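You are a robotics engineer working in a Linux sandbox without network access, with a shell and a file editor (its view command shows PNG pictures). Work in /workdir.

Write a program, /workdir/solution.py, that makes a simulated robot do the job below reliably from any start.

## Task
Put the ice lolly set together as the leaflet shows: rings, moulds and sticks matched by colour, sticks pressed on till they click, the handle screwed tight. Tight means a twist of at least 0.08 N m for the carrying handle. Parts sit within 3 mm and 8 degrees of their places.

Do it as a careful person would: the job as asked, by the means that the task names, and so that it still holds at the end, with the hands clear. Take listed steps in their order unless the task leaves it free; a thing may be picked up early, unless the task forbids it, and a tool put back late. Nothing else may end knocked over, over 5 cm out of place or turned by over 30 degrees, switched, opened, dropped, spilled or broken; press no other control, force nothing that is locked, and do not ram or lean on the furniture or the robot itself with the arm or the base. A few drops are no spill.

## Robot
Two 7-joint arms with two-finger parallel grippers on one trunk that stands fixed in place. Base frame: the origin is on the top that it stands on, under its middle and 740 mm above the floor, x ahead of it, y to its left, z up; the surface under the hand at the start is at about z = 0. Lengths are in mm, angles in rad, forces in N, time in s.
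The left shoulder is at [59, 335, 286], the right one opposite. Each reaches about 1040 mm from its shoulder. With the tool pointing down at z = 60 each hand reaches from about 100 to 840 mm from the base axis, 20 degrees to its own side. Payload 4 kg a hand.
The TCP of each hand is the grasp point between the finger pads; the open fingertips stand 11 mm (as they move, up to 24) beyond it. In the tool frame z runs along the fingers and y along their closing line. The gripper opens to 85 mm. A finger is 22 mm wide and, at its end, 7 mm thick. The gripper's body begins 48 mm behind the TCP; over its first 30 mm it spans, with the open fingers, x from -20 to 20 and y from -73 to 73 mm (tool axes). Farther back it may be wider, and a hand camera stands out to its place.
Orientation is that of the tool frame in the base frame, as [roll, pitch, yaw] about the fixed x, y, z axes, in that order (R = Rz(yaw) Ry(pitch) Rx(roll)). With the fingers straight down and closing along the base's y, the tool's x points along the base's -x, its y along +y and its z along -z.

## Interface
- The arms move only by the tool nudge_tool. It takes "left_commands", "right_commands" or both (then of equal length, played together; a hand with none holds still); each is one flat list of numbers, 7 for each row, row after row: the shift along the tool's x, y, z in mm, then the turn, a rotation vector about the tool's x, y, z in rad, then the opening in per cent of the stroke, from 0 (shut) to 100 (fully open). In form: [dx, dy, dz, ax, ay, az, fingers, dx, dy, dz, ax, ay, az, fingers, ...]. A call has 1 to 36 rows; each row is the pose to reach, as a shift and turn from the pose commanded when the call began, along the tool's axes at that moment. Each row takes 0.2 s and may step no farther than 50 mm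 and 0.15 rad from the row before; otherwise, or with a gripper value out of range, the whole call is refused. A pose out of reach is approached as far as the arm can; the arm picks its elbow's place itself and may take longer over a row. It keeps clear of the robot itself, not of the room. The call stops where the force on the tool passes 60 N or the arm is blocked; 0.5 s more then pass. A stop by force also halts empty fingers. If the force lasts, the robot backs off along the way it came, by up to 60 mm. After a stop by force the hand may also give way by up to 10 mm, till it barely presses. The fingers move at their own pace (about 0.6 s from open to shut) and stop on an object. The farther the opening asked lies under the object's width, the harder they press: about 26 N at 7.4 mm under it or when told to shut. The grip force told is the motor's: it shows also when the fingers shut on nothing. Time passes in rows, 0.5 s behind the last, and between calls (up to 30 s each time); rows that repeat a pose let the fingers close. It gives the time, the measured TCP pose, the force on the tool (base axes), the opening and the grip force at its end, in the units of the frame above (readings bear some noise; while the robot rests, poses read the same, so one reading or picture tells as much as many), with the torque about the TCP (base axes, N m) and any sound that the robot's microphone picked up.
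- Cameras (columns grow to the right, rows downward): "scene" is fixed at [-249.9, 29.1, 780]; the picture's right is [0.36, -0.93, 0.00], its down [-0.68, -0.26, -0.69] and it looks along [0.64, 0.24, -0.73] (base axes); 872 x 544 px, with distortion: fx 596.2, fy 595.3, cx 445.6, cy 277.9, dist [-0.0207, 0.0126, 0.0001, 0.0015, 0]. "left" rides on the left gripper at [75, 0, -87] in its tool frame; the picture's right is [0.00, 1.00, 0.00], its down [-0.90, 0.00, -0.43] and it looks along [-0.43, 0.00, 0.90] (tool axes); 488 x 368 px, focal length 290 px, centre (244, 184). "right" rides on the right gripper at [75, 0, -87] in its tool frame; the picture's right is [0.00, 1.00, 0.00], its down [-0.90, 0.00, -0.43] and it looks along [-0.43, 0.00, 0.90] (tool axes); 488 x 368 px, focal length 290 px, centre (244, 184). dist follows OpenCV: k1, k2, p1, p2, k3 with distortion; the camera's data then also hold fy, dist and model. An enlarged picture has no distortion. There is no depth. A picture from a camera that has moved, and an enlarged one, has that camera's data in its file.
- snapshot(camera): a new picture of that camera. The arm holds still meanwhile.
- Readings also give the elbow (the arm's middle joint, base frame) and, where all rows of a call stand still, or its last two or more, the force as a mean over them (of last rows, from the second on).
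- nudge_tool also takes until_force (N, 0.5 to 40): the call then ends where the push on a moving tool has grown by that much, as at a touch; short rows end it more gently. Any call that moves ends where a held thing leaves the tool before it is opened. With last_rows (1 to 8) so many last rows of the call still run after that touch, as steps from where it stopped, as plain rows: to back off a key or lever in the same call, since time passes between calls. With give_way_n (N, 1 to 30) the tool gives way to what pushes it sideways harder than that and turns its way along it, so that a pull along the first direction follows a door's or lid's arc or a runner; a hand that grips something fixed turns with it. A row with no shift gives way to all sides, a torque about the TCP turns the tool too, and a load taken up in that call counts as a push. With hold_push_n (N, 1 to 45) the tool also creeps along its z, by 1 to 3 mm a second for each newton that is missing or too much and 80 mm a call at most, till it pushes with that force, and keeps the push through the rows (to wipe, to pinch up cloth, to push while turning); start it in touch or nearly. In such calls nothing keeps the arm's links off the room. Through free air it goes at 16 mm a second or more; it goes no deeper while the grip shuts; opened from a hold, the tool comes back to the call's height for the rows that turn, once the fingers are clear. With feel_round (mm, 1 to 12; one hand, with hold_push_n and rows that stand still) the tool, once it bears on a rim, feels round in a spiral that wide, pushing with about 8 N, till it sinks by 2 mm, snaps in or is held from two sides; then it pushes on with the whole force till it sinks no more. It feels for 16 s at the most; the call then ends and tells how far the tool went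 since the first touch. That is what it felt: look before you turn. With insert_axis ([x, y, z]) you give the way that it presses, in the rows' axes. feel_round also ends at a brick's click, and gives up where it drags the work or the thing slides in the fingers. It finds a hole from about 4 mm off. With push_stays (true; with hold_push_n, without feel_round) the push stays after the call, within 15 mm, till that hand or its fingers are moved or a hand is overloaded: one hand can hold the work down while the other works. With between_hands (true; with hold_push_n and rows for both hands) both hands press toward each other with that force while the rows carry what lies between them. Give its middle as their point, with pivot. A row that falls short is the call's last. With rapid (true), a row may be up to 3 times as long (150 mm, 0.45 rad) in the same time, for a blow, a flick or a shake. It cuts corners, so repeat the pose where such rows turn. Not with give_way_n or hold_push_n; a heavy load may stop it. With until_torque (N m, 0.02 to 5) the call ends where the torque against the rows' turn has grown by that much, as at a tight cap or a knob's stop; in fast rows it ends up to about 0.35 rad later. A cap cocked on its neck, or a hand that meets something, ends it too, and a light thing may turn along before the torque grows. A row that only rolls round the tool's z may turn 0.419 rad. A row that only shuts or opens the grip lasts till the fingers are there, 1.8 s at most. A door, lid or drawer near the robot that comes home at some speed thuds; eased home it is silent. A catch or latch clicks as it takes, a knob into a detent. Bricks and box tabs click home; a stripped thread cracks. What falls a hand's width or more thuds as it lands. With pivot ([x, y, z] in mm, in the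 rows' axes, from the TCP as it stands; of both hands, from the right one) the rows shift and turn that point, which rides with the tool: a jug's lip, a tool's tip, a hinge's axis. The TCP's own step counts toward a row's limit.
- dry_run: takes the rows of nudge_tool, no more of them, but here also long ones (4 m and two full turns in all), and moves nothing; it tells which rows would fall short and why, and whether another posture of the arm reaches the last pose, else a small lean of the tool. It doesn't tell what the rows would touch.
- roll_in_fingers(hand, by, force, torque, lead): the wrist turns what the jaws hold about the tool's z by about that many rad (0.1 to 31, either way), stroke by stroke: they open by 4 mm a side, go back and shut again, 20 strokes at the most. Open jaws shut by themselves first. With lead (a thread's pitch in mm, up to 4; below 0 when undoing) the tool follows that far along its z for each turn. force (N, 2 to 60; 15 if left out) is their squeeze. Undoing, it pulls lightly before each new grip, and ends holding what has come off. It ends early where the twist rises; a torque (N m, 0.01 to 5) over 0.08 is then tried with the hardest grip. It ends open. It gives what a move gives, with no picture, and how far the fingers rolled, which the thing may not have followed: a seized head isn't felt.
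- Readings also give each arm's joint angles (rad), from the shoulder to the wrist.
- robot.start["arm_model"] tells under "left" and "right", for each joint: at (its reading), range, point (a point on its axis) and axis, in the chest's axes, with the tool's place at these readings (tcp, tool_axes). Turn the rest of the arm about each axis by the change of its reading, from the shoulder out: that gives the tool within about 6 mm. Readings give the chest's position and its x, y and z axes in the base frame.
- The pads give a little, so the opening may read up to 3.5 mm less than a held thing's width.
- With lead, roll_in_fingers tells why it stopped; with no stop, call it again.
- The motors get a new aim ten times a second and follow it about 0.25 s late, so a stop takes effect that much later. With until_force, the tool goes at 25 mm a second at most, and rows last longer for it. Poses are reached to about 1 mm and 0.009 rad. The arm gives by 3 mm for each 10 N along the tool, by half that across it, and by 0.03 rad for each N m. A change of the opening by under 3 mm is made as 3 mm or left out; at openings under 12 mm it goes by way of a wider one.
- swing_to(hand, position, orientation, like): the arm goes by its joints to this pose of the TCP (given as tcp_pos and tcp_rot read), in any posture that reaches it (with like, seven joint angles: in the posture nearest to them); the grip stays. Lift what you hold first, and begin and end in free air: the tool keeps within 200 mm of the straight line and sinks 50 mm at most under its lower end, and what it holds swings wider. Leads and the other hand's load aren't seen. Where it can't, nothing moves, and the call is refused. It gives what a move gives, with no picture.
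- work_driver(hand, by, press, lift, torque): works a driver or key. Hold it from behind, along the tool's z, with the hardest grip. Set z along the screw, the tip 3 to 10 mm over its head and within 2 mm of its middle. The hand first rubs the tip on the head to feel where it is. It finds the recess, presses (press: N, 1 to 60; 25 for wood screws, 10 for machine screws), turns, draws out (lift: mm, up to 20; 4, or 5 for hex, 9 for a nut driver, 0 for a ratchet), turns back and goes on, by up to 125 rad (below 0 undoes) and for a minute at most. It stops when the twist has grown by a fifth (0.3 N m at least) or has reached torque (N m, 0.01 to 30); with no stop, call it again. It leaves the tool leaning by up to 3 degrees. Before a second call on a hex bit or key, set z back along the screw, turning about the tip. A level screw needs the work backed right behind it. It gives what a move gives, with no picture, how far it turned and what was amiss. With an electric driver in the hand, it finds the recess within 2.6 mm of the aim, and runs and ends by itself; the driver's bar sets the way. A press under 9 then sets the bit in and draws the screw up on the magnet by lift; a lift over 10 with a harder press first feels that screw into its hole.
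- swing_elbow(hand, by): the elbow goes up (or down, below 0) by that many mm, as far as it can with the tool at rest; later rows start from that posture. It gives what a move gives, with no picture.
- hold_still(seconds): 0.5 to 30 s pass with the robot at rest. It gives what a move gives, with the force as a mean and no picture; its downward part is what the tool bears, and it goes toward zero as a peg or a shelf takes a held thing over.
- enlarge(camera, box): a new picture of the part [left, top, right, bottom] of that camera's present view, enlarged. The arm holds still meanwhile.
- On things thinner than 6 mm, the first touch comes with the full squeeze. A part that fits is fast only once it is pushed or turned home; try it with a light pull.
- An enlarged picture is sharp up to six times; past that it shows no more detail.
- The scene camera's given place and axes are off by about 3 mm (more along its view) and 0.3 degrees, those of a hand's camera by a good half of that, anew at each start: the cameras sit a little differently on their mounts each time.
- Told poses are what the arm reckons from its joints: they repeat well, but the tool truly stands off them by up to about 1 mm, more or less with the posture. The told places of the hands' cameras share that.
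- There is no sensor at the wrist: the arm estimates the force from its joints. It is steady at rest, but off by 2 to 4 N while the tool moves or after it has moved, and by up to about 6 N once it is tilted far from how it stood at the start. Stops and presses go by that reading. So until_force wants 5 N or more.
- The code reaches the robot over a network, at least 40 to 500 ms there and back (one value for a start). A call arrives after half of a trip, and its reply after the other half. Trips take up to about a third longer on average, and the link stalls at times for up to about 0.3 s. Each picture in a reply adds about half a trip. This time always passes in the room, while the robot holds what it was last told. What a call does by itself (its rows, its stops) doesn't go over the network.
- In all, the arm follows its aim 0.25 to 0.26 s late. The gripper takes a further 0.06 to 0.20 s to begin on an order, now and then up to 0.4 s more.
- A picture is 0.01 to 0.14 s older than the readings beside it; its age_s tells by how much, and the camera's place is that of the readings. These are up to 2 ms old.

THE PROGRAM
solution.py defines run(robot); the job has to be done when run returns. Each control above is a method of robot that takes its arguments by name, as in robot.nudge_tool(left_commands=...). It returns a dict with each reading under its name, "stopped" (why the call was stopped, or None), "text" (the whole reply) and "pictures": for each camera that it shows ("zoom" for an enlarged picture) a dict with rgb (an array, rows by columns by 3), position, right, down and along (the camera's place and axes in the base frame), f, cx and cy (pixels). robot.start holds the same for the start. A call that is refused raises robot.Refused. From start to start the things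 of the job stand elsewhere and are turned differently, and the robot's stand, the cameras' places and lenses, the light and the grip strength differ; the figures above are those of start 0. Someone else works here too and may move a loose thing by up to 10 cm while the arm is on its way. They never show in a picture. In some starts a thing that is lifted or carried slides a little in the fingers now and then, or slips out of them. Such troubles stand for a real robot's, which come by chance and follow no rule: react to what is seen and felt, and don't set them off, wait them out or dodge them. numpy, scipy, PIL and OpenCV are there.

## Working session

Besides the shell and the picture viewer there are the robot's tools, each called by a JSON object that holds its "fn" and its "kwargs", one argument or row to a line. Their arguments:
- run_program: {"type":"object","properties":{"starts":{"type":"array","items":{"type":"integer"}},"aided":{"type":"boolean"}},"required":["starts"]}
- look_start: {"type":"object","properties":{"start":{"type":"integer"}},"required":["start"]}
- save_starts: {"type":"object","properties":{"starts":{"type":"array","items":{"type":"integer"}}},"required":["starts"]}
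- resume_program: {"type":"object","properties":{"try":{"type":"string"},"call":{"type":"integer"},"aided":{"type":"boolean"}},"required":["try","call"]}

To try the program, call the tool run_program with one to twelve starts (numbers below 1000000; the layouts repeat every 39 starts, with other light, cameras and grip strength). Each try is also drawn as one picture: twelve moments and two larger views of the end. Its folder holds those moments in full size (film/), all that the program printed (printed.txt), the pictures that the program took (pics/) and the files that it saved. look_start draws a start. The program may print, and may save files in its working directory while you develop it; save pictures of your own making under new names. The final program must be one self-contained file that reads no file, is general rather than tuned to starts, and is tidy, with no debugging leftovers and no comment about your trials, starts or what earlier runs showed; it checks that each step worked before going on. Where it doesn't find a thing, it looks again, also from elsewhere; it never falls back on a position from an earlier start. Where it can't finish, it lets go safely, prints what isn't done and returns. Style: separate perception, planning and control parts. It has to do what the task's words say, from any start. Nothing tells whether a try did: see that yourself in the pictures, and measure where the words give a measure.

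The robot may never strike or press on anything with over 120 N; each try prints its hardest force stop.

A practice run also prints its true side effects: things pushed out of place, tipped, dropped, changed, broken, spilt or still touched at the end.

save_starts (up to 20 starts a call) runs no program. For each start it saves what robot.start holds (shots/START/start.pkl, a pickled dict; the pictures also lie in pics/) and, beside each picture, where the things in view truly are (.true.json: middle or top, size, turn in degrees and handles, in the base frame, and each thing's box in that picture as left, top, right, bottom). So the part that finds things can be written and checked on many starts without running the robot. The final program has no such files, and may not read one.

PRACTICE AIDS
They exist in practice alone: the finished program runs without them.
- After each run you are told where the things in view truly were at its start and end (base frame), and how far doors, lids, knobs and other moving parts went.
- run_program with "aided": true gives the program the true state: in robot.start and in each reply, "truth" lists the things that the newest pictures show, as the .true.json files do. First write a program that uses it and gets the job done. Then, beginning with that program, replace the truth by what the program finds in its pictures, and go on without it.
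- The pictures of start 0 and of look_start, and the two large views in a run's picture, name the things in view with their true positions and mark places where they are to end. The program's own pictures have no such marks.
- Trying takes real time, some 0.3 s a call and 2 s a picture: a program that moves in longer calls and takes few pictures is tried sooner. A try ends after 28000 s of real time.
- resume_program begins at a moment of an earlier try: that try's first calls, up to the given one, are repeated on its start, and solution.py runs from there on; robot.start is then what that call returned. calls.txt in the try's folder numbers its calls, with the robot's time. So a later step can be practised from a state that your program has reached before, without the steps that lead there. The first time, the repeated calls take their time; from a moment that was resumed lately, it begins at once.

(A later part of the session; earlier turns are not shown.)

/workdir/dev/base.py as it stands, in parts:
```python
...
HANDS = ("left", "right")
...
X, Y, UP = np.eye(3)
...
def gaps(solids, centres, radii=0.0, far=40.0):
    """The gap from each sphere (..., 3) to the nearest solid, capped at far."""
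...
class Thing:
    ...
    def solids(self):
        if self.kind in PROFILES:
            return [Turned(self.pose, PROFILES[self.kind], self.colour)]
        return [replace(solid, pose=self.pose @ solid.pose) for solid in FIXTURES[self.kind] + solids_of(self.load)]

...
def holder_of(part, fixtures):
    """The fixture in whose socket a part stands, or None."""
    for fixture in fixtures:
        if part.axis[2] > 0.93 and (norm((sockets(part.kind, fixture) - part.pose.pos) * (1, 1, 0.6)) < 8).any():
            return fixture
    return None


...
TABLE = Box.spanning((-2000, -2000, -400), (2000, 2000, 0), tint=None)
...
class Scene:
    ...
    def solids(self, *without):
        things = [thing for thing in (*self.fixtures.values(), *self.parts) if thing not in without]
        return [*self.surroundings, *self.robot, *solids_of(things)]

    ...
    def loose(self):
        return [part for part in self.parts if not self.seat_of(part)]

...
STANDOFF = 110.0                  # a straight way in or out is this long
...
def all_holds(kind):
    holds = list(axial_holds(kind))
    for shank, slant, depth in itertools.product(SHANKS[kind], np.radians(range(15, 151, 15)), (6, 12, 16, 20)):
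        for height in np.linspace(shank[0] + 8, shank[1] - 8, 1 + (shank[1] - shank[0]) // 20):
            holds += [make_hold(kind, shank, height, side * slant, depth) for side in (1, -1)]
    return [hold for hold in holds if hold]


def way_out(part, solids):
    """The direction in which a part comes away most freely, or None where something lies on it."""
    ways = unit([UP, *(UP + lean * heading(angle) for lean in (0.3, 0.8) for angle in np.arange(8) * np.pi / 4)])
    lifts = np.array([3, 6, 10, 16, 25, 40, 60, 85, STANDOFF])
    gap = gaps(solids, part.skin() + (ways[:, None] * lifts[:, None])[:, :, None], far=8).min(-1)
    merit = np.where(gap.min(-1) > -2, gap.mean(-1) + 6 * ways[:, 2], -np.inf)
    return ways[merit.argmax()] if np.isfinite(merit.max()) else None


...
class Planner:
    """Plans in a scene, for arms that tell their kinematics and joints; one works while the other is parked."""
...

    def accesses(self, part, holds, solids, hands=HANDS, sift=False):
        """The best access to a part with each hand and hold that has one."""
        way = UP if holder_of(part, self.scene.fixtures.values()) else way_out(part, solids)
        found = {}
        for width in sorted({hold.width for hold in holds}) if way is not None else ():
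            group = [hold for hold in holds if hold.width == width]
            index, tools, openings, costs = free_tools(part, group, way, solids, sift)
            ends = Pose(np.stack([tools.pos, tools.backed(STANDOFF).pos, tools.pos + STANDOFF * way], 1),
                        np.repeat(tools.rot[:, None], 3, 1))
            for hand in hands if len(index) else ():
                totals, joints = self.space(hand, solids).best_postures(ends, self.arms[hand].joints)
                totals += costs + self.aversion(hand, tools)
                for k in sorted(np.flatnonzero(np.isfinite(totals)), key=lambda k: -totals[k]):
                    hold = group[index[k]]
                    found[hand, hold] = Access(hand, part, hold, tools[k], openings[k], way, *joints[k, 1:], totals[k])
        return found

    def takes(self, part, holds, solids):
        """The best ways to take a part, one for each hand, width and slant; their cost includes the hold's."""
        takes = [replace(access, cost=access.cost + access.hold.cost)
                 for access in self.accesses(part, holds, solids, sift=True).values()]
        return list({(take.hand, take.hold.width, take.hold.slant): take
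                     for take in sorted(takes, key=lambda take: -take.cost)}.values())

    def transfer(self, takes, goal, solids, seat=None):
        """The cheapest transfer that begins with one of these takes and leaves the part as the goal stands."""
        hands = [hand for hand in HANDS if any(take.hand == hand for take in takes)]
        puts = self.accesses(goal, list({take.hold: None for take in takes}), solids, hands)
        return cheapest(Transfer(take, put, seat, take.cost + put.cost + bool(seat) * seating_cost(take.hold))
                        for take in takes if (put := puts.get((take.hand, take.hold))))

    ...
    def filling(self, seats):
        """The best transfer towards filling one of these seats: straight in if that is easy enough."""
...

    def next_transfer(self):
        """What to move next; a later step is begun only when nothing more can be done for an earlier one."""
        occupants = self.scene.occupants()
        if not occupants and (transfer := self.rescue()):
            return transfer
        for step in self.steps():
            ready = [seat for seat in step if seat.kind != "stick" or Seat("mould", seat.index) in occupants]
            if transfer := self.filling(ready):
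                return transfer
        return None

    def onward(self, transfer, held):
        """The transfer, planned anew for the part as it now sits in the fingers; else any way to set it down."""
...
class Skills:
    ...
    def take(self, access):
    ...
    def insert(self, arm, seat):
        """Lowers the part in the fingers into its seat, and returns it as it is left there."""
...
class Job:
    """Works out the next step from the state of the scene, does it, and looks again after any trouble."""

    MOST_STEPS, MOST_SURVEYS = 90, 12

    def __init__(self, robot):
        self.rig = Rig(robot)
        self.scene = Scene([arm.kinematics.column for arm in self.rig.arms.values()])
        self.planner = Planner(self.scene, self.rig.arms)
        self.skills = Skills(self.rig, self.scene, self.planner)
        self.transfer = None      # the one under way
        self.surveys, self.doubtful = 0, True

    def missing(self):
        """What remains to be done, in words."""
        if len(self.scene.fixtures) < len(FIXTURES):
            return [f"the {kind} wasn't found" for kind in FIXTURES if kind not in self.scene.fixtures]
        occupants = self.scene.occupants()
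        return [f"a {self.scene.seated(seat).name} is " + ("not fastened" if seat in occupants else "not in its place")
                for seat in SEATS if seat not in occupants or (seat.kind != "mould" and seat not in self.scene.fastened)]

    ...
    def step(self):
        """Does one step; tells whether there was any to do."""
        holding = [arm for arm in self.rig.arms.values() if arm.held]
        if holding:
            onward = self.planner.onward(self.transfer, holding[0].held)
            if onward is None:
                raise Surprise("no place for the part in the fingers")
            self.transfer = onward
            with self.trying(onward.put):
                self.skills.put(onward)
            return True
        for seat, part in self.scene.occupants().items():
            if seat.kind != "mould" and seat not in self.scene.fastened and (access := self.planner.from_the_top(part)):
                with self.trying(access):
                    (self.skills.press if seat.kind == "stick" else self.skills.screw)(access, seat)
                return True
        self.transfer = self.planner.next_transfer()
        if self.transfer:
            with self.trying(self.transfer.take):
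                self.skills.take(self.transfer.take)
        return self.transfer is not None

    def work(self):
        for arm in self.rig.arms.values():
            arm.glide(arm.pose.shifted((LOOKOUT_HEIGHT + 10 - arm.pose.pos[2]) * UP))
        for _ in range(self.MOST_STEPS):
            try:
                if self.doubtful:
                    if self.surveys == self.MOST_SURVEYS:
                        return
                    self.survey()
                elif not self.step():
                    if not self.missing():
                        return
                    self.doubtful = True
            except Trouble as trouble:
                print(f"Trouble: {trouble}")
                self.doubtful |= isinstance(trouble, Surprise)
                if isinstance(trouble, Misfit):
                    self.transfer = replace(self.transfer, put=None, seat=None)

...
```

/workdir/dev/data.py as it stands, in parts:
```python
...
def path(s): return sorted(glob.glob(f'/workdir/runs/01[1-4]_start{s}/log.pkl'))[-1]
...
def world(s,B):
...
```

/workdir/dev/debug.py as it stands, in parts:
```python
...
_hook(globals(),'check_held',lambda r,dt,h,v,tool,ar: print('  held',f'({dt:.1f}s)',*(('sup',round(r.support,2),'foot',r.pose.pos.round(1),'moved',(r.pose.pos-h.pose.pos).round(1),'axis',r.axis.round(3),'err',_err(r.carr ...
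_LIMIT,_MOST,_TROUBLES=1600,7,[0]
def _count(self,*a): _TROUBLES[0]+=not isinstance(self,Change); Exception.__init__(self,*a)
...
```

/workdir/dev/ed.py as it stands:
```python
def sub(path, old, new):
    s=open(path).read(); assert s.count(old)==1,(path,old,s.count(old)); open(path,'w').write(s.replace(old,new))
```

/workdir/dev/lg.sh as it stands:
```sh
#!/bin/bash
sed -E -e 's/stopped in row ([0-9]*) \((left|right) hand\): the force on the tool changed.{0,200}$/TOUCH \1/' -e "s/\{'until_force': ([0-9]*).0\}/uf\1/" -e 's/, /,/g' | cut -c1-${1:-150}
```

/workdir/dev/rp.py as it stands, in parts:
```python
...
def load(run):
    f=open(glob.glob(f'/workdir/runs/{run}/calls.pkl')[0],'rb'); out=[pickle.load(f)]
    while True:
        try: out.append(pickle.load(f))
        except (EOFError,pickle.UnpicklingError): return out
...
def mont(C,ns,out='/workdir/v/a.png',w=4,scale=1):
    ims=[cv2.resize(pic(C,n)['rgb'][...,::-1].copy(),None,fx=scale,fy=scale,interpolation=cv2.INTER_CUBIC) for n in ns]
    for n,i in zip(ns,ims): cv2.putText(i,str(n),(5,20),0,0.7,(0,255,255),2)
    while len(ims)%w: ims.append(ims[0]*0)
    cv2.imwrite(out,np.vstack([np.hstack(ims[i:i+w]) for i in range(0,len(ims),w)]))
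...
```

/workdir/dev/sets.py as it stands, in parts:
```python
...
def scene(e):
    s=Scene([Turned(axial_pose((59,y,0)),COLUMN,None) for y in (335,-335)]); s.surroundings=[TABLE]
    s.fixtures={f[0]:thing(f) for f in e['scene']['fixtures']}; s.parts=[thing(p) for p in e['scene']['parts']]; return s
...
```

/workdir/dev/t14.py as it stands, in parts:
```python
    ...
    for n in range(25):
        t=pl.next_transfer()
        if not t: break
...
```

View /workdir/runs/021_start9/film.png

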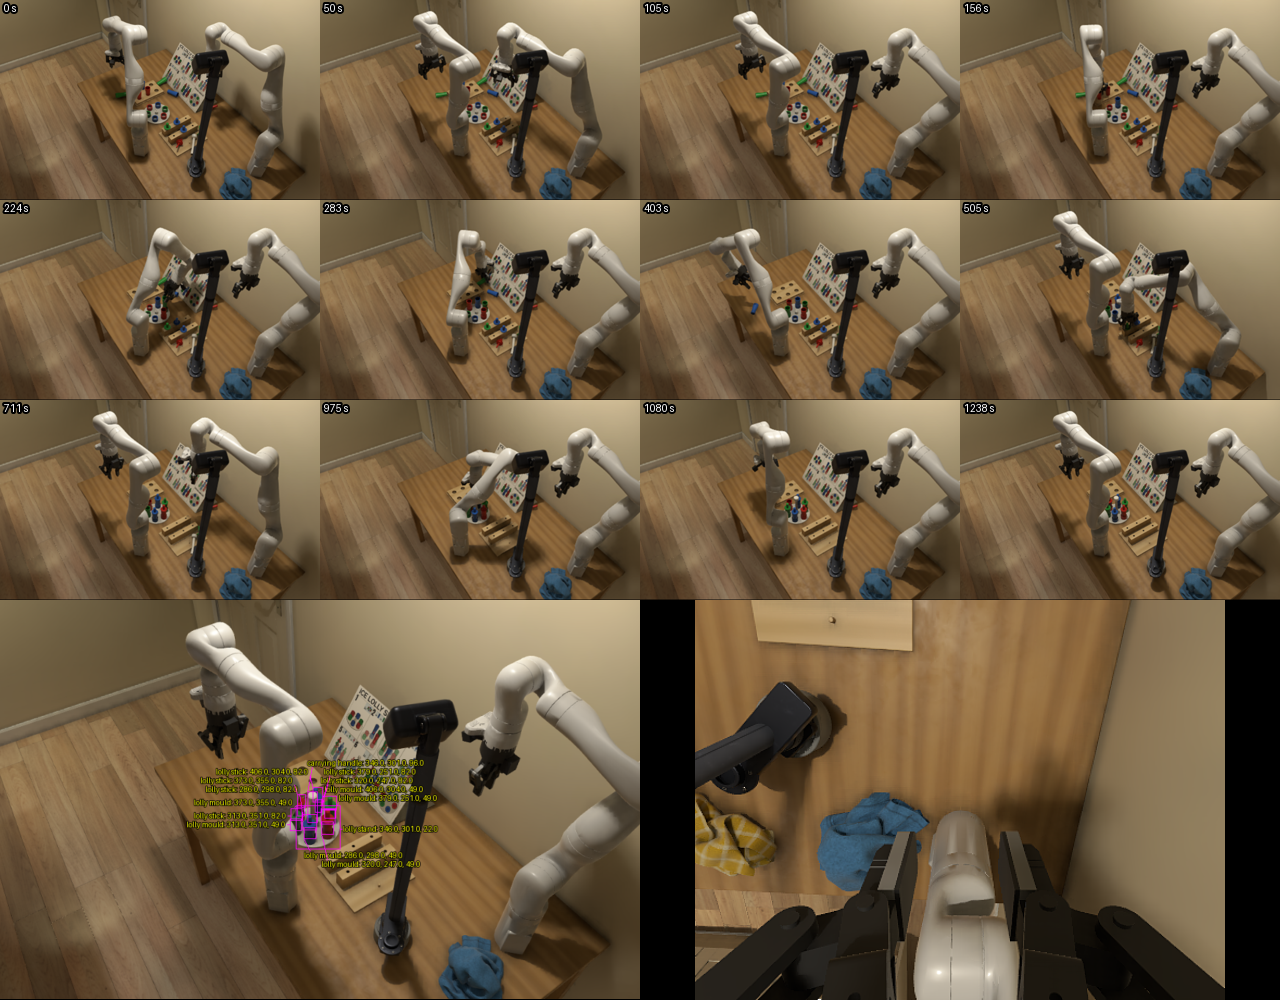

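```bash
cd /workdir && export OMP_NUM_THREADS=1 OPENBLAS_NUM_THREADS=1 && python3 - <<'EOF'
import sys; sys.path.insert(0,'dev')
from ed import sub
sub('src/52_holds.py','''def way_out(part, solids):
    """The direction in which a part comes away most freely, or None where something lies on it."""''','''def ways_out(part, solids):
    """The directions in which a part comes away, the freest first; none where something lies on it."""''')
sub('src/52_holds.py','''    merit = np.where(gap.min(-1) > -2, gap.mean(-1) + 6 * ways[:, 2], -np.inf)
    return ways[merit.argmax()] if np.isfinite(merit.max()) else None
''','''    room = gaps(solids, part.middle + STANDOFF * ways, far=90)
    merit = gap.mean(-1) + 0.04 * room + 6 * ways[:, 2]
    return [ways[k] for k in np.argsort(-merit) if gap[k].min() > -2]
''')
sub('src/54_plan.py','''        way = UP if holder_of(part, self.scene.fixtures.values()) else way_out(part, solids)
        found = {}
        for width in sorted({hold.width for hold in holds}) if way is not None else ():
''','''        found = {}
        for width in sorted({hold.width for hold in holds}):
''')
sub('src/54_plan.py','''    def accesses(self, part, holds, solids, hands=HANDS, sift=False):
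        """The best access to a part with each hand and hold that has one."""''','''    def ways(self, part, solids):
        return [UP] if holder_of(part, self.scene.fixtures.values()) else ways_out(part, solids)

    def accesses(self, part, way, holds, solids, hands=HANDS, sift=False):
        """The best access to a part that comes or goes this way, with each hand and hold that has one."""''')
sub('src/54_plan.py','''        takes = [replace(access, cost=access.cost + access.hold.cost)
                 for access in self.accesses(part, holds, solids, sift=True).values()]
''','''        takes = []
        for way in self.ways(part, solids)[:4]:
            takes += [replace(access, cost=access.cost + access.hold.cost)
                      for access in self.accesses(part, way, holds, solids, sift=True).values()]
            if len(holds) == 1 or any(take.cost < 5 for take in takes):
                break
''')
sub('src/54_plan.py','''        puts = self.accesses(goal, list({take.hold: None for take in takes}), solids, hands)''','''        puts = self.accesses(goal, UP, list({take.hold: None for take in takes}), solids, hands)''')
sub('src/54_plan.py','''    def next_transfer(self):
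        """What to move next; a later step is begun only when nothing more can be done for an earlier one."""''','''    def next_transfer(self, skipping):
        """What to move next. With skipping, a later step is begun where nothing more can be done for an earlier one."""''')
sub('src/54_plan.py','''            if transfer := self.filling(ready):
                return transfer
        return None''','''            if transfer := self.filling(ready):
                return transfer
            if not skipping and any(seat not in occupants for seat in step):
                break
        return None''')
sub('src/80_job.py','''        self.transfer = self.planner.next_transfer()''','''        self.transfer = self.planner.next_transfer(skipping=self.dead_ends > self.PATIENCE)''')
sub('src/80_job.py','''    MOST_STEPS, MOST_SURVEYS = 90, 12
''','''    MOST_STEPS, MOST_SURVEYS = 120, 20
    PATIENCE = 4                  # so many dead ends are looked into before a step is left unfinished
''')
sub('src/80_job.py','''        self.surveys, self.doubtful = 0, True''','''        self.surveys, self.dead_ends, self.doubtful = 0, 0, True''')
sub('src/80_job.py','''                    if not self.missing():
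                        return
                    self.doubtful = True''','''                    if not self.missing() or self.dead_ends > 2 * self.PATIENCE:
                        return
                    self.dead_ends += 1
                    self.doubtful = True''')
sub('dev/t14.py','pl.next_transfer()','pl.next_transfer(False)')
sub('dev/debug.py','_LIMIT,_MOST,_TROUBLES=1600,7,[0]','_LIMIT,_MOST,_TROUBLES=2300,9,[0]')
EOF
python3 dev/build.py && python3 dev/build.py dev/debug.py; cat > dev/t32.py <<'EOF'
import sys; sys.path.insert(0,'dev')
import data,pickle,base as B
from base import *
sc,arms=data.world(9,B); pl=Planner(sc,arms)
for k in (16,18):
    sc.fixtures,sc.parts,su,sc.bare=pickle.load(open(f'v/s9_{k}.pkl','rb')); sc.surroundings=[TABLE,*su[1:]]
    for p in sc.loose():
        if p.kind=='stick':
            so=sc.solids(p); T=pl.takes(p,all_holds(p.kind),so); print(np.round(ways_out(p,so)[:4],2).tolist(),sorted(round(float(t.cost),1) for t in T))
EOF
python3 dev/t32.py; python3 dev/t14.py 9 22 & python3 dev/t14.py 4 6 35; wait
```

```text
[[-0.2, -0.2, 0.96], [-0.44, -0.44, 0.78], [-0.0, -0.29, 0.96], [-0.29, 0.0, 0.96]] [0.4, 0.6, 0.6, 0.8, 1.1, 1.1, 1.2, 1.3, 2.4, 2.4, 2.5, 2.9, 2.9, 3.1, 3.1, 3.3, 3.6, 4.2, 4.2, 5.1, 6.7, 6.8]
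[[-0.2, -0.2, 0.96], [-0.0, -0.29, 0.96], [-0.44, -0.44, 0.78], [-0.29, 0.0, 0.96]] [0.4, 0.6, 0.6, 0.8, 0.9, 0.9, 1.1, 1.2, 1.5, 1.5, 1.6, 2.0, 2.0, 3.0, 3.1, 3.2, 3.2, 3.2, 3.5, 4.4, 6.0, 7.0, 7.1]
4 13 n14 9s/2s swing145 sL-75>(360,620):5.4+0.3 hR-60:3.5+1.1
6 13 n15 35s/3s swing174 sR105>(240,420):3.7+0.4 hR60>(140,-160):8.2+0.3
9 13 n17 70s/10s swing204 mL90>(320,580):0.2+0.1 mL-120>(320,580):2.5+0.5 sR75:0.5+2.2 sR75>(360,-80):2.2+0.5 sL-60>(320,580):4.0+1.2 hL-60:3.8+0.9
35 13 n16 35s/2s swing187 sL75:1.7+1.7 sL105>(320,580):2.1+0.6 sL-75>(320,580):5.3+0.3 hL75>(320,580):6.8+0.1
22 13 n15 11s/1s swing160 sL-75:3.1+1.5 sR-120>(440,300):1.6+0.9 hL-105>(440,300):0.5+0.4
```

{"fn": "run_program", "kwargs": {
  "starts": [39,45,61,74,75,43,51,55],
  "aided": true
}}

```text
start 39: the program ran to its end; ended at 1391 s after 713 calls; force stops 0; side effects: none; picture: runs/022_start39/film.png
truly, at the start (base frame, mm): lolly stand middle [352.0, 284.0, 22.0], turned -135.0 degrees; lolly mould middle [448.0, 362.0, 39.0], turned -19.0 degrees; lolly mould middle [496.0, 496.0, 47.0], turned -135.0 degrees; lolly mould middle [544.0, 346.0, 47.0], turned -135.0 degrees; lolly mould middle [392.0, 520.0, 17.0], turned -144.0 degrees; lolly mould middle [595.0, 397.0, 47.0], turned -135.0 degrees; lolly mould middle [545.0, 446.0, 47.0], turned -135.0 degrees; lolly stick middle [100.0, 104.0, 31.0], turned -140.0 degrees; lolly stick middle [251.0, 53.0, 59.0], turned -135.0 degrees; lolly stick middle [255.0, 217.0, 23.0], turned 16.0 degrees; lolly stick middle [301.0, 102.0, 59.0], turned -135.0 degrees; lolly stick middle [105.0, 216.0, 18.0], turned -149.0 degrees; lolly stick middle [202.0, 102.0, 59.0], turned -135.0 degrees; carrying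 handle middle [167.0, 30.0, 17.0], turned -179.0 degrees; lolly leaflet middle [543.0, 71.0, 133.0], turned -136.0 degrees; mould board middle [520.0, 421.0, 12.0], turned -135.0 degrees
truly, at the end (base frame, mm): lolly stand middle [353.0, 283.0, 22.0], turned -142.0 degrees; lolly mould middle [306.0, 246.0, 49.0], turned -68.0 degrees; lolly mould middle [344.0, 343.0, 49.0], turned -97.0 degrees; lolly mould middle [409.0, 261.0, 49.0], turned -126.0 degrees; lolly mould middle [400.0, 320.0, 49.0], turned 113.0 degrees; lolly mould middle [362.0, 223.0, 49.0], turned 144.0 degrees; lolly mould middle [297.0, 306.0, 49.0], turned 159.0 degrees; lolly stick middle [400.0, 320.0, 82.0], turned -159.0 degrees; lolly stick middle [362.0, 223.0, 82.0], turned -141.0 degrees; lolly stick middle [297.0, 306.0, 82.0], turned 108.0 degrees; lolly stick middle [306.0, 246.0, 82.0], turned -126.0 degrees; lolly stick middle [344.0, 343.0, 82.0], turned 177.0 degrees; lolly stick middle [409.0, 261.0, 82.0], turned -51.0 degrees; carrying handle middle [353.0, 283.0, 96.0], turned -101.0 degrees

start 45: the program ran to its end; ended at 1949 s after 656 calls; force stops 0; side effects: none; picture: runs/022_start45/film.png
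truly, at the start (base frame, mm): lolly stand middle [395.0, 260.0, 22.0], turned 126.0 degrees; lolly mould middle [494.0, 395.0, 47.0], turned -135.0 degrees; lolly mould middle [496.0, 496.0, 47.0], turned -135.0 degrees; lolly mould middle [544.0, 346.0, 47.0], turned -135.0 degrees; lolly mould middle [360.0, 449.0, 39.0], turned 145.0 degrees; lolly mould middle [595.0, 397.0, 47.0], turned -135.0 degrees; lolly mould middle [545.0, 446.0, 47.0], turned -135.0 degrees; lolly stick middle [152.0, 152.0, 59.0], turned -135.0 degrees; lolly stick middle [243.0, 24.0, 57.0], turned 26.0 degrees; lolly stick middle [260.0, 251.0, 18.0], turned -19.0 degrees; lolly stick middle [301.0, 102.0, 59.0], turned -135.0 degrees; lolly stick middle [102.0, 239.0, 23.0], turned -157.0 degrees; lolly stick middle [202.0, 102.0, 59.0], turned -135.0 degrees; carrying handle middle [136.0, 111.0, 21.0], turned 134.0 degrees; lolly leaflet middle [517.0, 48.0, 133.0], turned -133.0 degrees; stick board middle [202.0, 102.0, 30.0], turned -135.0 degrees
truly, at the end (base frame, mm): lolly stand middle [394.0, 261.0, 22.0], turned 126.0 degrees; lolly mould middle [430.0, 213.0, 49.0], turned -180.0 degrees; lolly mould middle [453.0, 267.0, 49.0], turned -150.0 degrees; lolly mould middle [418.0, 316.0, 49.0], turned -120.0 degrees; lolly mould middle [359.0, 309.0, 49.0], turned 121.0 degrees; lolly mould middle [335.0, 254.0, 49.0], turned -173.0 degrees; lolly mould middle [370.0, 205.0, 49.0], turned 149.0 degrees; lolly stick middle [359.0, 309.0, 82.0], turned 121.0 degrees; lolly stick middle [453.0, 267.0, 82.0], turned 88.0 degrees; lolly stick middle [370.0, 205.0, 82.0], turned -111.0 degrees; lolly stick middle [430.0, 213.0, 82.0], turned -120.0 degrees; lolly stick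 middle [335.0, 254.0, 82.0], turned -18.0 degrees; lolly stick middle [418.0, 316.0, 82.0], turned -60.0 degrees; carrying handle middle [142.0, 116.0, 21.0], turned 51.0 degrees

start 61: the program ran to its end; ended at 2305 s after 969 calls; force stops 0; side effects: none; picture: runs/022_start61/film.png
truly, at the start (base frame, mm): lolly stand middle [304.0, 429.0, 22.0], turned 134.0 degrees; lolly mould middle [494.0, 466.0, 47.0], turned -135.0 degrees; lolly mould middle [496.0, 566.0, 47.0], turned -135.0 degrees; lolly mould middle [544.0, 416.0, 47.0], turned -135.0 degrees; lolly mould middle [407.0, 563.0, 39.0], turned 131.0 degrees; lolly mould middle [595.0, 467.0, 47.0], turned -135.0 degrees; lolly mould middle [545.0, 517.0, 47.0], turned -135.0 degrees; lolly stick middle [152.0, 223.0, 59.0], turned -135.0 degrees; lolly stick middle [251.0, 124.0, 59.0], turned -135.0 degrees; lolly stick middle [251.0, 223.0, 59.0], turned -135.0 degrees; lolly stick middle [382.0, 164.0, 17.0], turned -49.0 degrees; lolly stick middle [205.0, 326.0, 23.0], turned 1.0 degrees; lolly stick middle [202.0, 173.0, 59.0], turned -135.0 degrees; carrying handle middle [138.0, 66.0, 17.0], turned 180.0 degrees; lolly leaflet middle [571.0, 136.0, 133.0], turned -135.0 degrees; stick board middle [202.0, 173.0, 30.0], turned -135.0 degrees
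truly, at the end (base frame, mm): lolly stand middle [226.0, 472.0, 22.0], turned -74.0 degrees; lolly mould middle [233.0, 490.0, 43.0], turned 80.0 degrees; lolly mould middle [167.0, 483.0, 50.0], turned -14.0 degrees; lolly mould middle [184.0, 428.0, 49.0], turned 46.0 degrees; lolly mould middle [210.0, 531.0, 50.0], turned -74.0 degrees; lolly mould middle [284.0, 457.0, 49.0], turned -14.0 degrees; lolly mould middle [267.0, 515.0, 49.0], turned 47.0 degrees; lolly stick middle [212.0, 534.0, 83.0], turned -40.0 degrees; lolly stick middle [166.0, 480.0, 83.0], turned 44.0 degrees; lolly stick middle [184.0, 428.0, 82.0], turned 136.0 degrees; lolly stick middle [202.0, 498.0, 49.0], turned -71.0 degrees; lolly stick middle [284.0, 457.0, 82.0], turned -33.0 degrees; lolly stick middle [267.0, 515.0, 82.0], turned 67.0 degrees; carrying handle middle [230.0, 469.0, 57.0], turned -61.0 degrees; mould board middle [520.0, 491.0, 12.0], turned -135.0 degrees
EXCEPTION

start 74: the program ran to its end; ended at 1311 s after 665 calls; force stops 0; side effects: none; picture: runs/022_start74/film.png
truly, at the start (base frame, mm): lolly stand middle [352.0, 284.0, 22.0], turned -135.0 degrees; lolly mould middle [494.0, 395.0, 47.0], turned -135.0 degrees; lolly mould middle [448.0, 532.0, 39.0], turned 170.0 degrees; lolly mould middle [544.0, 346.0, 47.0], turned -135.0 degrees; lolly mould middle [389.0, 423.0, 39.0], turned -101.0 degrees; lolly mould middle [595.0, 397.0, 47.0], turned -135.0 degrees; lolly mould middle [545.0, 446.0, 47.0], turned -135.0 degrees; lolly stick middle [152.0, 152.0, 59.0], turned -135.0 degrees; lolly stick middle [236.0, 36.0, 58.0], turned -46.0 degrees; lolly stick middle [347.0, 164.0, 23.0], turned 60.0 degrees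; lolly stick middle [391.0, 131.0, 21.0], turned 108.0 degrees; lolly stick middle [247.0, 287.0, 23.0], turned 37.0 degrees; lolly stick middle [202.0, 102.0, 59.0], turned -135.0 degrees; carrying handle middle [137.0, 108.0, 22.0], turned 137.0 degrees; lolly leaflet middle [517.0, 6.0, 133.0], turned -135.0 degrees; mould board middle [520.0, 421.0, 12.0], turned -135.0 degrees
truly, at the end (base frame, mm): lolly stand middle [353.0, 285.0, 22.0], turned -137.0 degrees; lolly mould middle [310.0, 244.0, 49.0], turned -152.0 degrees; lolly mould middle [340.0, 343.0, 49.0], turned 118.0 degrees; lolly mould middle [296.0, 302.0, 49.0], turned -151.0 degrees; lolly mould middle [398.0, 326.0, 49.0], turned -122.0 degrees; lolly mould middle [367.0, 227.0, 49.0], turned 163.0 degrees; lolly mould middle [411.0, 267.0, 49.0], turned -137.0 degrees; lolly stick middle [310.0, 244.0, 82.0], turned -167.0 degrees; lolly stick middle [367.0, 227.0, 82.0], turned -120.0 degrees; lolly stick middle [296.0, 302.0, 82.0], turned -81.0 degrees; lolly stick middle [398.0, 326.0, 82.0], turned 175.0 degrees; lolly stick middle [340.0, 343.0, 82.0], turned 24.0 degrees; lolly stick middle [411.0, 267.0, 82.0], turned -131.0 degrees; carrying handle middle [353.0, 285.0, 96.0], turned -108.0 degrees

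start 75: the program ran to its end; ended at 2301 s after 939 calls; force stops 0; side effects: none; picture: runs/022_start75/film.png
truly, at the start (base frame, mm): lolly stand middle [362.0, 222.0, 22.0], turned -130.0 degrees; lolly mould middle [459.0, 360.0, 47.0], turned -135.0 degrees; lolly mould middle [392.0, 478.0, 39.0], turned 93.0 degrees; lolly mould middle [508.0, 310.0, 47.0], turned -135.0 degrees; lolly mould middle [409.0, 409.0, 47.0], turned -135.0 degrees; lolly mould middle [559.0, 361.0, 47.0], turned -135.0 degrees; lolly mould middle [510.0, 411.0, 47.0], turned -135.0 degrees; lolly stick middle [117.0, 117.0, 59.0], turned -135.0 degrees; lolly stick middle [216.0, 18.0, 59.0], turned -135.0 degrees; lolly stick middle [267.0, 174.0, 23.0], turned 47.0 degrees; lolly stick middle [265.0, 67.0, 59.0], turned -135.0 degrees; lolly stick middle [182.0, 286.0, 23.0], turned 19.0 degrees; lolly stick middle [166.0, 67.0, 59.0], turned -135.0 degrees; carrying handle middle [99.0, 50.0, 22.0], turned 147.0 degrees; lolly leaflet middle [481.0, -17.0, 133.0], turned -134.0 degrees; stick board middle [166.0, 67.0, 30.0], turned -135.0 degrees
truly, at the end (base frame, mm): lolly stand middle [362.0, 222.0, 22.0], turned -130.0 degrees; lolly mould middle [324.0, 175.0, 49.0], turned -150.0 degrees; lolly mould middle [341.0, 278.0, 49.0], turned -18.0 degrees; lolly mould middle [304.0, 232.0, 49.0], turned -150.0 degrees; lolly mould middle [400.0, 268.0, 49.0], turned -165.0 degrees; lolly mould middle [382.0, 166.0, 49.0], turned 165.0 degrees; lolly mould middle [421.0, 211.0, 49.0], turned -151.0 degrees; lolly stick middle [400.0, 268.0, 82.0], turned -122.0 degrees; lolly stick middle [382.0, 166.0, 82.0], turned -108.0 degrees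; lolly stick middle [421.0, 211.0, 82.0], turned -14.0 degrees; lolly stick middle [324.0, 175.0, 82.0], turned -130.0 degrees; lolly stick middle [341.0, 278.0, 82.0], turned 88.0 degrees; lolly stick middle [304.0, 232.0, 82.0], turned -102.0 degrees; carrying handle middle [359.0, 228.0, 66.0], turned 0.0 degrees; lolly leaflet middle [481.0, -17.0, 133.0], turned -134.0 degrees; stick board middle [176.0, 67.0, 30.0], turned -132.0 degrees
EXCEPTION

start 43: the program ran to its end; ended at 935 s after 488 calls; force stops 0; side effects: none; picture: runs/022_start43/film.png
truly, at the start (base frame, mm): lolly stand middle [340.0, 284.0, 22.0], turned -129.0 degrees; lolly mould middle [494.0, 395.0, 47.0], turned -135.0 degrees; lolly mould middle [496.0, 496.0, 47.0], turned -135.0 degrees; lolly mould middle [544.0, 346.0, 47.0], turned -135.0 degrees; lolly mould middle [445.0, 445.0, 47.0], turned -135.0 degrees; lolly mould middle [595.0, 397.0, 47.0], turned -135.0 degrees; lolly mould middle [545.0, 446.0, 47.0], turned -135.0 degrees; lolly stick middle [152.0, 152.0, 59.0], turned -135.0 degrees; lolly stick middle [251.0, 53.0, 59.0], turned -135.0 degrees; lolly stick middle [251.0, 152.0, 59.0], turned -135.0 degrees; lolly stick middle [301.0, 102.0, 59.0], turned -135.0 degrees; lolly stick middle [210.0, 252.0, 23.0], turned -14.0 degrees; lolly stick middle [202.0, 102.0, 59.0], turned -135.0 degrees; carrying handle middle [185.0, 21.0, 22.0], turned 95.0 degrees; lolly leaflet middle [517.0, 67.0, 133.0], turned -136.0 degrees; mould board middle [520.0, 421.0, 12.0], turned -135.0 degrees
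truly, at the end (base frame, mm): lolly stand middle [341.0, 283.0, 22.0], turned -130.0 degrees; lolly mould middle [303.0, 237.0, 49.0], turned 149.0 degrees; lolly mould middle [319.0, 339.0, 49.0], turned 164.0 degrees; lolly mould middle [399.0, 273.0, 49.0], turned -121.0 degrees; lolly mould middle [379.0, 329.0, 49.0], turned -134.0 degrees; lolly mould middle [361.0, 227.0, 49.0], turned 149.0 degrees; lolly mould middle [282.0, 293.0, 49.0], turned -166.0 degrees; lolly stick middle [303.0, 237.0, 82.0], turned -166.0 degrees; lolly stick middle [361.0, 227.0, 82.0], turned -76.0 degrees; lolly stick middle [282.0, 293.0, 82.0], turned -166.0 degrees; lolly stick middle [379.0, 329.0, 82.0], turned -61.0 degrees; lolly stick middle [319.0, 339.0, 82.0], turned -149.0 degrees; lolly stick middle [399.0, 273.0, 82.0], turned -121.0 degrees; carrying handle middle [341.0, 283.0, 96.0], turned -101.0 degrees

start 51: the program ran to its end; ended at 1545 s after 716 calls; force stops 0; side effects: none; picture: runs/022_start51/film.png
truly, at the start (base frame, mm): lolly stand middle [423.0, 355.0, 22.0], turned -135.0 degrees; lolly mould middle [521.0, 429.0, 39.0], turned -136.0 degrees; lolly mould middle [567.0, 566.0, 47.0], turned -135.0 degrees; lolly mould middle [615.0, 416.0, 47.0], turned -135.0 degrees; lolly mould middle [516.0, 515.0, 47.0], turned -135.0 degrees; lolly mould middle [665.0, 467.0, 47.0], turned -135.0 degrees; lolly mould middle [616.0, 517.0, 47.0], turned -135.0 degrees; lolly stick middle [174.0, 193.0, 31.0], turned 160.0 degrees; lolly stick middle [330.0, 58.0, 23.0], turned -90.0 degrees; lolly stick middle [345.0, 232.0, 57.0], turned 17.0 degrees; lolly stick middle [423.0, 171.0, 23.0], turned 28.0 degrees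; lolly stick middle [200.0, 305.0, 23.0], turned 116.0 degrees; lolly stick middle [270.0, 172.0, 59.0], turned -137.0 degrees; carrying handle middle [168.0, 88.0, 17.0], turned -113.0 degrees; mould board middle [591.0, 491.0, 12.0], turned -135.0 degrees; stick board middle [270.0, 172.0, 30.0], turned -137.0 degrees
truly, at the end (base frame, mm): lolly stand middle [421.0, 355.0, 22.0], turned -136.0 degrees; lolly mould middle [464.0, 397.0, 49.0], turned 104.0 degrees; lolly mould middle [435.0, 297.0, 49.0], turned 172.0 degrees; lolly mould middle [478.0, 338.0, 49.0], turned 179.0 degrees; lolly mould middle [378.0, 313.0, 49.0], turned 166.0 degrees; lolly mould middle [406.0, 412.0, 49.0], turned 169.0 degrees; lolly mould middle [363.0, 371.0, 49.0], turned -100.0 degrees; lolly stick middle [464.0, 397.0, 82.0], turned 38.0 degrees; lolly stick middle [435.0, 297.0, 82.0], turned -30.0 degrees; lolly stick middle [478.0, 338.0, 82.0], turned 5.0 degrees; lolly stick middle [378.0, 313.0, 82.0], turned 50.0 degrees; lolly stick middle [406.0, 412.0, 82.0], turned -110.0 degrees; lolly stick middle [363.0, 371.0, 82.0], turned -138.0 degrees; carrying handle middle [421.0, 355.0, 96.0], turned 125.0 degrees

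start 55: the program ran to its end; ended at 1192 s after 603 calls; force stops 0; side effects: none; picture: runs/022_start55/film.png
truly, at the start (base frame, mm): lolly stand middle [351.0, 375.0, 22.0], turned -139.0 degrees; lolly mould middle [530.0, 431.0, 47.0], turned -135.0 degrees; lolly mould middle [531.0, 531.0, 47.0], turned -135.0 degrees; lolly mould middle [626.0, 300.0, 35.0], turned -178.0 degrees; lolly mould middle [480.0, 480.0, 47.0], turned -135.0 degrees; lolly mould middle [630.0, 432.0, 47.0], turned -135.0 degrees; lolly mould middle [581.0, 481.0, 47.0], turned -135.0 degrees; lolly stick middle [187.0, 187.0, 59.0], turned -135.0 degrees; lolly stick middle [294.0, 39.0, 29.0], turned 71.0 degrees; lolly stick middle [335.0, 269.0, 23.0], turned 37.0 degrees; lolly stick middle [405.0, 136.0, 23.0], turned 35.0 degrees; lolly stick middle [237.0, 237.0, 59.0], turned -135.0 degrees; lolly stick middle [237.0, 138.0, 59.0], turned -135.0 degrees; carrying handle middle [201.0, 70.0, 20.0], turned -6.0 degrees; mould board middle [555.0, 456.0, 12.0], turned -135.0 degrees; lolly leaflet middle [593.0, 104.0, 133.0], turned -135.0 degrees
truly, at the end (base frame, mm): lolly stand middle [351.0, 375.0, 22.0], turned -140.0 degrees; lolly mould middle [396.0, 414.0, 49.0], turned -137.0 degrees; lolly mould middle [361.0, 316.0, 49.0], turned 179.0 degrees; lolly mould middle [295.0, 396.0, 49.0], turned 70.0 degrees; lolly mould middle [305.0, 337.0, 49.0], turned 164.0 degrees; lolly mould middle [407.0, 355.0, 49.0], turned 179.0 degrees; lolly stick middle [305.0, 337.0, 82.0], turned 150.0 degrees; lolly stick middle [341.0, 434.0, 82.0], turned 117.0 degrees; lolly stick middle [295.0, 396.0, 82.0], turned -95.0 degrees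; lolly stick middle [396.0, 414.0, 82.0], turned 115.0 degrees; lolly stick middle [361.0, 316.0, 82.0], turned -166.0 degrees; lolly stick middle [407.0, 355.0, 82.0], turned -55.0 degrees; carrying handle middle [351.0, 375.0, 96.0], turned -174.0 degrees
```

```bash
cd /workdir; cat > dev/sm.sh <<'EOF'
#!/bin/bash
# summary of troubles
for r in "$@"; do echo "== $r"; grep -E '^(SURVEY|Trouble|END|Not|The set|[A-Za-z]*Error)' runs/$r/log.txt | sed -e "s/'[a-z ]* 0.00',* *//g" -e 's/ [0-9]*MB//' | dev/lg.sh 130; done
EOF
chmod +x dev/sm.sh; dev/sm.sh 022_start{39,45,61,74,75,43,51,55}
```

```text
== 022_start39
SURVEY 72s (25s) True 13 seated 0 []
Trouble: the fingers didn't close well on the green stick
SURVEY 645s (20s) True 13 seated 10 []
Trouble: the handle has slid in the fingers
Trouble: the handle has slid in the fingers
Trouble: the handle doesn't go into its place
SURVEY 1089s (22s) True 12 seated 12 []
The set is put together.
END 1391s cpu 180s
== 022_start45
SURVEY 86s (27s) True 13 seated 0 []
Trouble: the green stick isn't where it was
SURVEY 760s (19s) True 13 seated 11 []
SURVEY 994s (20s) True 13 seated 12 []
SURVEY 1108s (25s) True 13 seated 12 []
SURVEY 1225s (23s) True 13 seated 12 []
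SURVEY 1342s (25s) True 13 seated 12 []
SURVEY 1455s (26s) True 13 seated 12 []
SURVEY 1571s (31s) True 13 seated 12 []
SURVEY 1686s (22s) True 13 seated 12 []
SURVEY 1800s (26s) True 13 seated 12 []
SURVEY 1919s (21s) True 13 seated 12 []
Not done: a handle is not in its place
END 1949s cpu 351s
== 022_start61
SURVEY 70s (28s) True 13 seated 0 ['blue mould 0.73','blue mould 0.74']
Trouble: the handle slipped out of the fingers
SURVEY 710s (19s) True 13 seated 12 []
Trouble: no clear way for the arm
Trouble: no clear way for the arm
Trouble: the handle slipped out of the fingers
SURVEY 868s (22s) True 13 seated 12 ['handle 0.48']
SURVEY 962s (23s) True 13 seated 12 ['handle 0.74']
SURVEY 1061s (28s) True 13 seated 12 ['handle 0.59']
Trouble: the handle has slid in the fingers
Trouble: the handle doesn't go into its place
SURVEY 1306s (21s) True 12 seated 10 ['red stick 0.33']
Trouble: the handle slipped out of the fingers
SURVEY 1415s (28s) True 13 seated 10 ['red stick 0.56']
SURVEY 1517s (23s) True 12 seated 10 []
SURVEY 1617s (30s) True 12 seated 10 []
SURVEY 1716s (23s) True 12 seated 10 []
Trouble: the stand has moved
Trouble: the handle has slid in the fingers
Trouble: the handle isn't where it was put
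SURVEY 1945s (39s) True 12 seated 9 ['green stick 0.72','handle 0.66','red stick 0.36','red mould 0.32']
SURVEY 2048s (39s) True 11 seated 9 ['green stick 0.72','green mould 0.46','handle 0.40']
SURVEY 2150s (37s) True 12 seated 9 ['green stick 0.72','green mould 0.70','handle 0.52','red mould 0.35']
SURVEY 2256s (45s) True 13 seated 9 ['green mould 0.67','red mould 0.53','handle 0.36','red stick 0.34']
SystemError: dev abort
END 2305s cpu 519s
== 022_start74
SURVEY 70s (25s) True 13 seated 0 []
Trouble: the red stick lies differently
Trouble: the fingers didn't close well on the red stick
SURVEY 553s (21s) True 13 seated 9 []
Trouble: the red stick isn't where it was put
SURVEY 786s (19s) True 13 seated 10 []
The set is put together.
END 1311s cpu 200s
== 022_start75
SURVEY 72s (31s) True 13 seated 0 ['red stick 0.75','blue stick 0.66','red stick 0.68']
Trouble: the blue stick isn't where it was
SURVEY 730s (18s) True 13 seated 11 ['blue stick 0.74']
SURVEY 823s (21s) True 13 seated 11 []
Trouble: the handle has slid in the fingers
Trouble: the handle has slid in the fingers
Trouble: the handle isn't where it was put
SURVEY 1076s (27s) True 13 seated 12 ['handle 0.33']
Trouble: the handle isn't where it was
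SURVEY 1185s (24s) True 13 seated 12 ['handle 0.58']
Trouble: the handle isn't where it was
SURVEY 1303s (29s) True 13 seated 12 ['handle 0.38']
Trouble: the handle isn't where it was
SURVEY 1417s (31s) True 13 seated 12 ['handle 0.58']
Trouble: the handle isn't where it was
SURVEY 1527s (24s) True 13 seated 12 ['handle 0.34']
SURVEY 1624s (27s) True 12 seated 12 []
SURVEY 1726s (25s) True 12 seated 12 []
SURVEY 1817s (23s) True 12 seated 12 []
SURVEY 1914s (23s) True 12 seated 12 []
SURVEY 2008s (23s) True 13 seated 12 ['handle 0.38']
Trouble: the handle isn't where it was
SURVEY 2116s (23s) True 12 seated 12 []
SURVEY 2212s (30s) True 12 seated 12 []
SystemError: dev abort
END 2301s cpu 526s
== 022_start43
SURVEY 75s (24s) True 13 seated 0 []
The set is put together.
END 935s cpu 69s
== 022_start51
SURVEY 76s (30s) True 13 seated 0 ['blue mould 0.73','blue mould 0.71']
Trouble: the red mould slipped out of the fingers
SURVEY 275s (21s) True 13 seated 2 []
Trouble: the red stick slipped out of the fingers
SURVEY 1029s (28s) True 13 seated 11 []
Trouble: the handle slipped out of the fingers
SURVEY 1222s (20s) True 13 seated 12 []
The set is put together.
END 1545s cpu 183s
== 022_start55
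SURVEY 74s (26s) True 13 seated 0 []
Trouble: the blue mould has slid in the fingers
Trouble: the green stick has slid in the fingers
Trouble: the blue stick has slid in the fingers
The set is put together.
END 1192s cpu 139s
```

```bash
cd /workdir && grep -E '^(PLAN|Trouble)' runs/022_start45/log.txt | tail -18 | dev/lg.sh 140; grep -n -B8 "isn't where it was" runs/022_start45/log.txt | cut -c1-170; python3 - <<'EOF'
import sys; sys.path.insert(0,'dev')
import rp
C=rp.load('022_start45')
ns=[i for i,c in enumerate(C) if i and c[0]=='snapshot']
print(ns[-60:])
rp.mont(C,[ns[-15+4],ns[-15+8],ns[-15+12],ns[-1]],w=2,scale=1.3)
EOF
```

```text
PLAN 427s (0s) blue stick [200. 101.  58.] tilt0 left slant0 w15 open35 -> ('stick',2) cost 0.9+0.0
PLAN 471s (1s) green stick [242.  23.  57.] tilt7 left slant-15 w15 open35 -> ('stick',1) cost 0.2+0.1
PLAN 519s (1s) red stick [151. 151.  58.] tilt0 right slant-15 w15 open35 -> ('stick',3) cost 0.2+0.4
PLAN 575s (1s) blue stick [259. 250.  18.] tilt73 left slant-30 w15 open35 -> ('stick',5) cost 1.3+0.3
PLAN 638s (22s) green stick [100. 237.  23.] tilt111 right slant105 w15 open35 -> [240. 420.  18.] cost 3.7+0.4
Trouble: the green stick isn't where it was
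PLAN 760s (2s) green stick [ 89. 255.  23.] tilt111 right slant-105 w15 open35 -> [260. 480.  18.] cost 3.7+0.8
PLAN 835s (0s) green stick [260. 479.  18.] tilt73 left slant-30 w15 open35 -> ('stick',4) cost 1.1+0.3
PLAN 903s (1s) None
PLAN 994s (1s) None
PLAN 1108s (1s) None
PLAN 1225s (1s) None
PLAN 1342s (1s) None
PLAN 1455s (2s) None
PLAN 1571s (1s) None
PLAN 1686s (1s) None
PLAN 1800s (1s) None
PLAN 1919s (1s) None
304-  part blue stick (0.3s) sup 0.0 moved [-0.3 -0.1  0. ] err [-1.5 -1.6 -0.8]
305-PLAN 638s (22s) green stick [100. 237.  23.] tilt111 right slant105 w15 open35 -> [240. 420.  18.] cost 3.7+0.4
306-   #274 666s swing l [205.2, 493.1, 438.2] F [0.9, 1.6, 1.6] Mz -0.03 w 34.8
307-   #275 667s nudge r [203.3, -164.8, 437.7] F [1.6, 1.0, 1.2] Mz -0.05 w 35.1
308-   #276 670s swing r [248.4, 28.8, 299.0] F [1.3, -1.5, 1.0] Mz 0.21 w 35.1
309-   #277 674s swing r [68.3, 188.3, 134.1] F [0.3, -0.4, 0.0] Mz 0.06 w 35.1
310-  part green stick (0.0s) NOT SEEN [  8.9 -18.9   0. ]
311-   #279 676s nudge r [68.5, 188.5, 134.5] F [0.7, -0.3, 0.1] Mz 0.07 w 35.1
312:Trouble: the green stick isn't where it was
[529, 531, 533, 535, 537, 539, 541, 543, 546, 548, 550, 552, 554, 556, 558, 561, 563, 565, 567, 569, 571, 573, 575, 578, 580, 582, 584, 586, 588, 590, 593, 595, 597, 599, 601, 603, 605, 607, 610, 612, 614, 616, 618, 620, 622, 625, 627, 629, 632, 634, 636, 638, 640, 643, 645, 647, 649, 651, 653, 655]
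```

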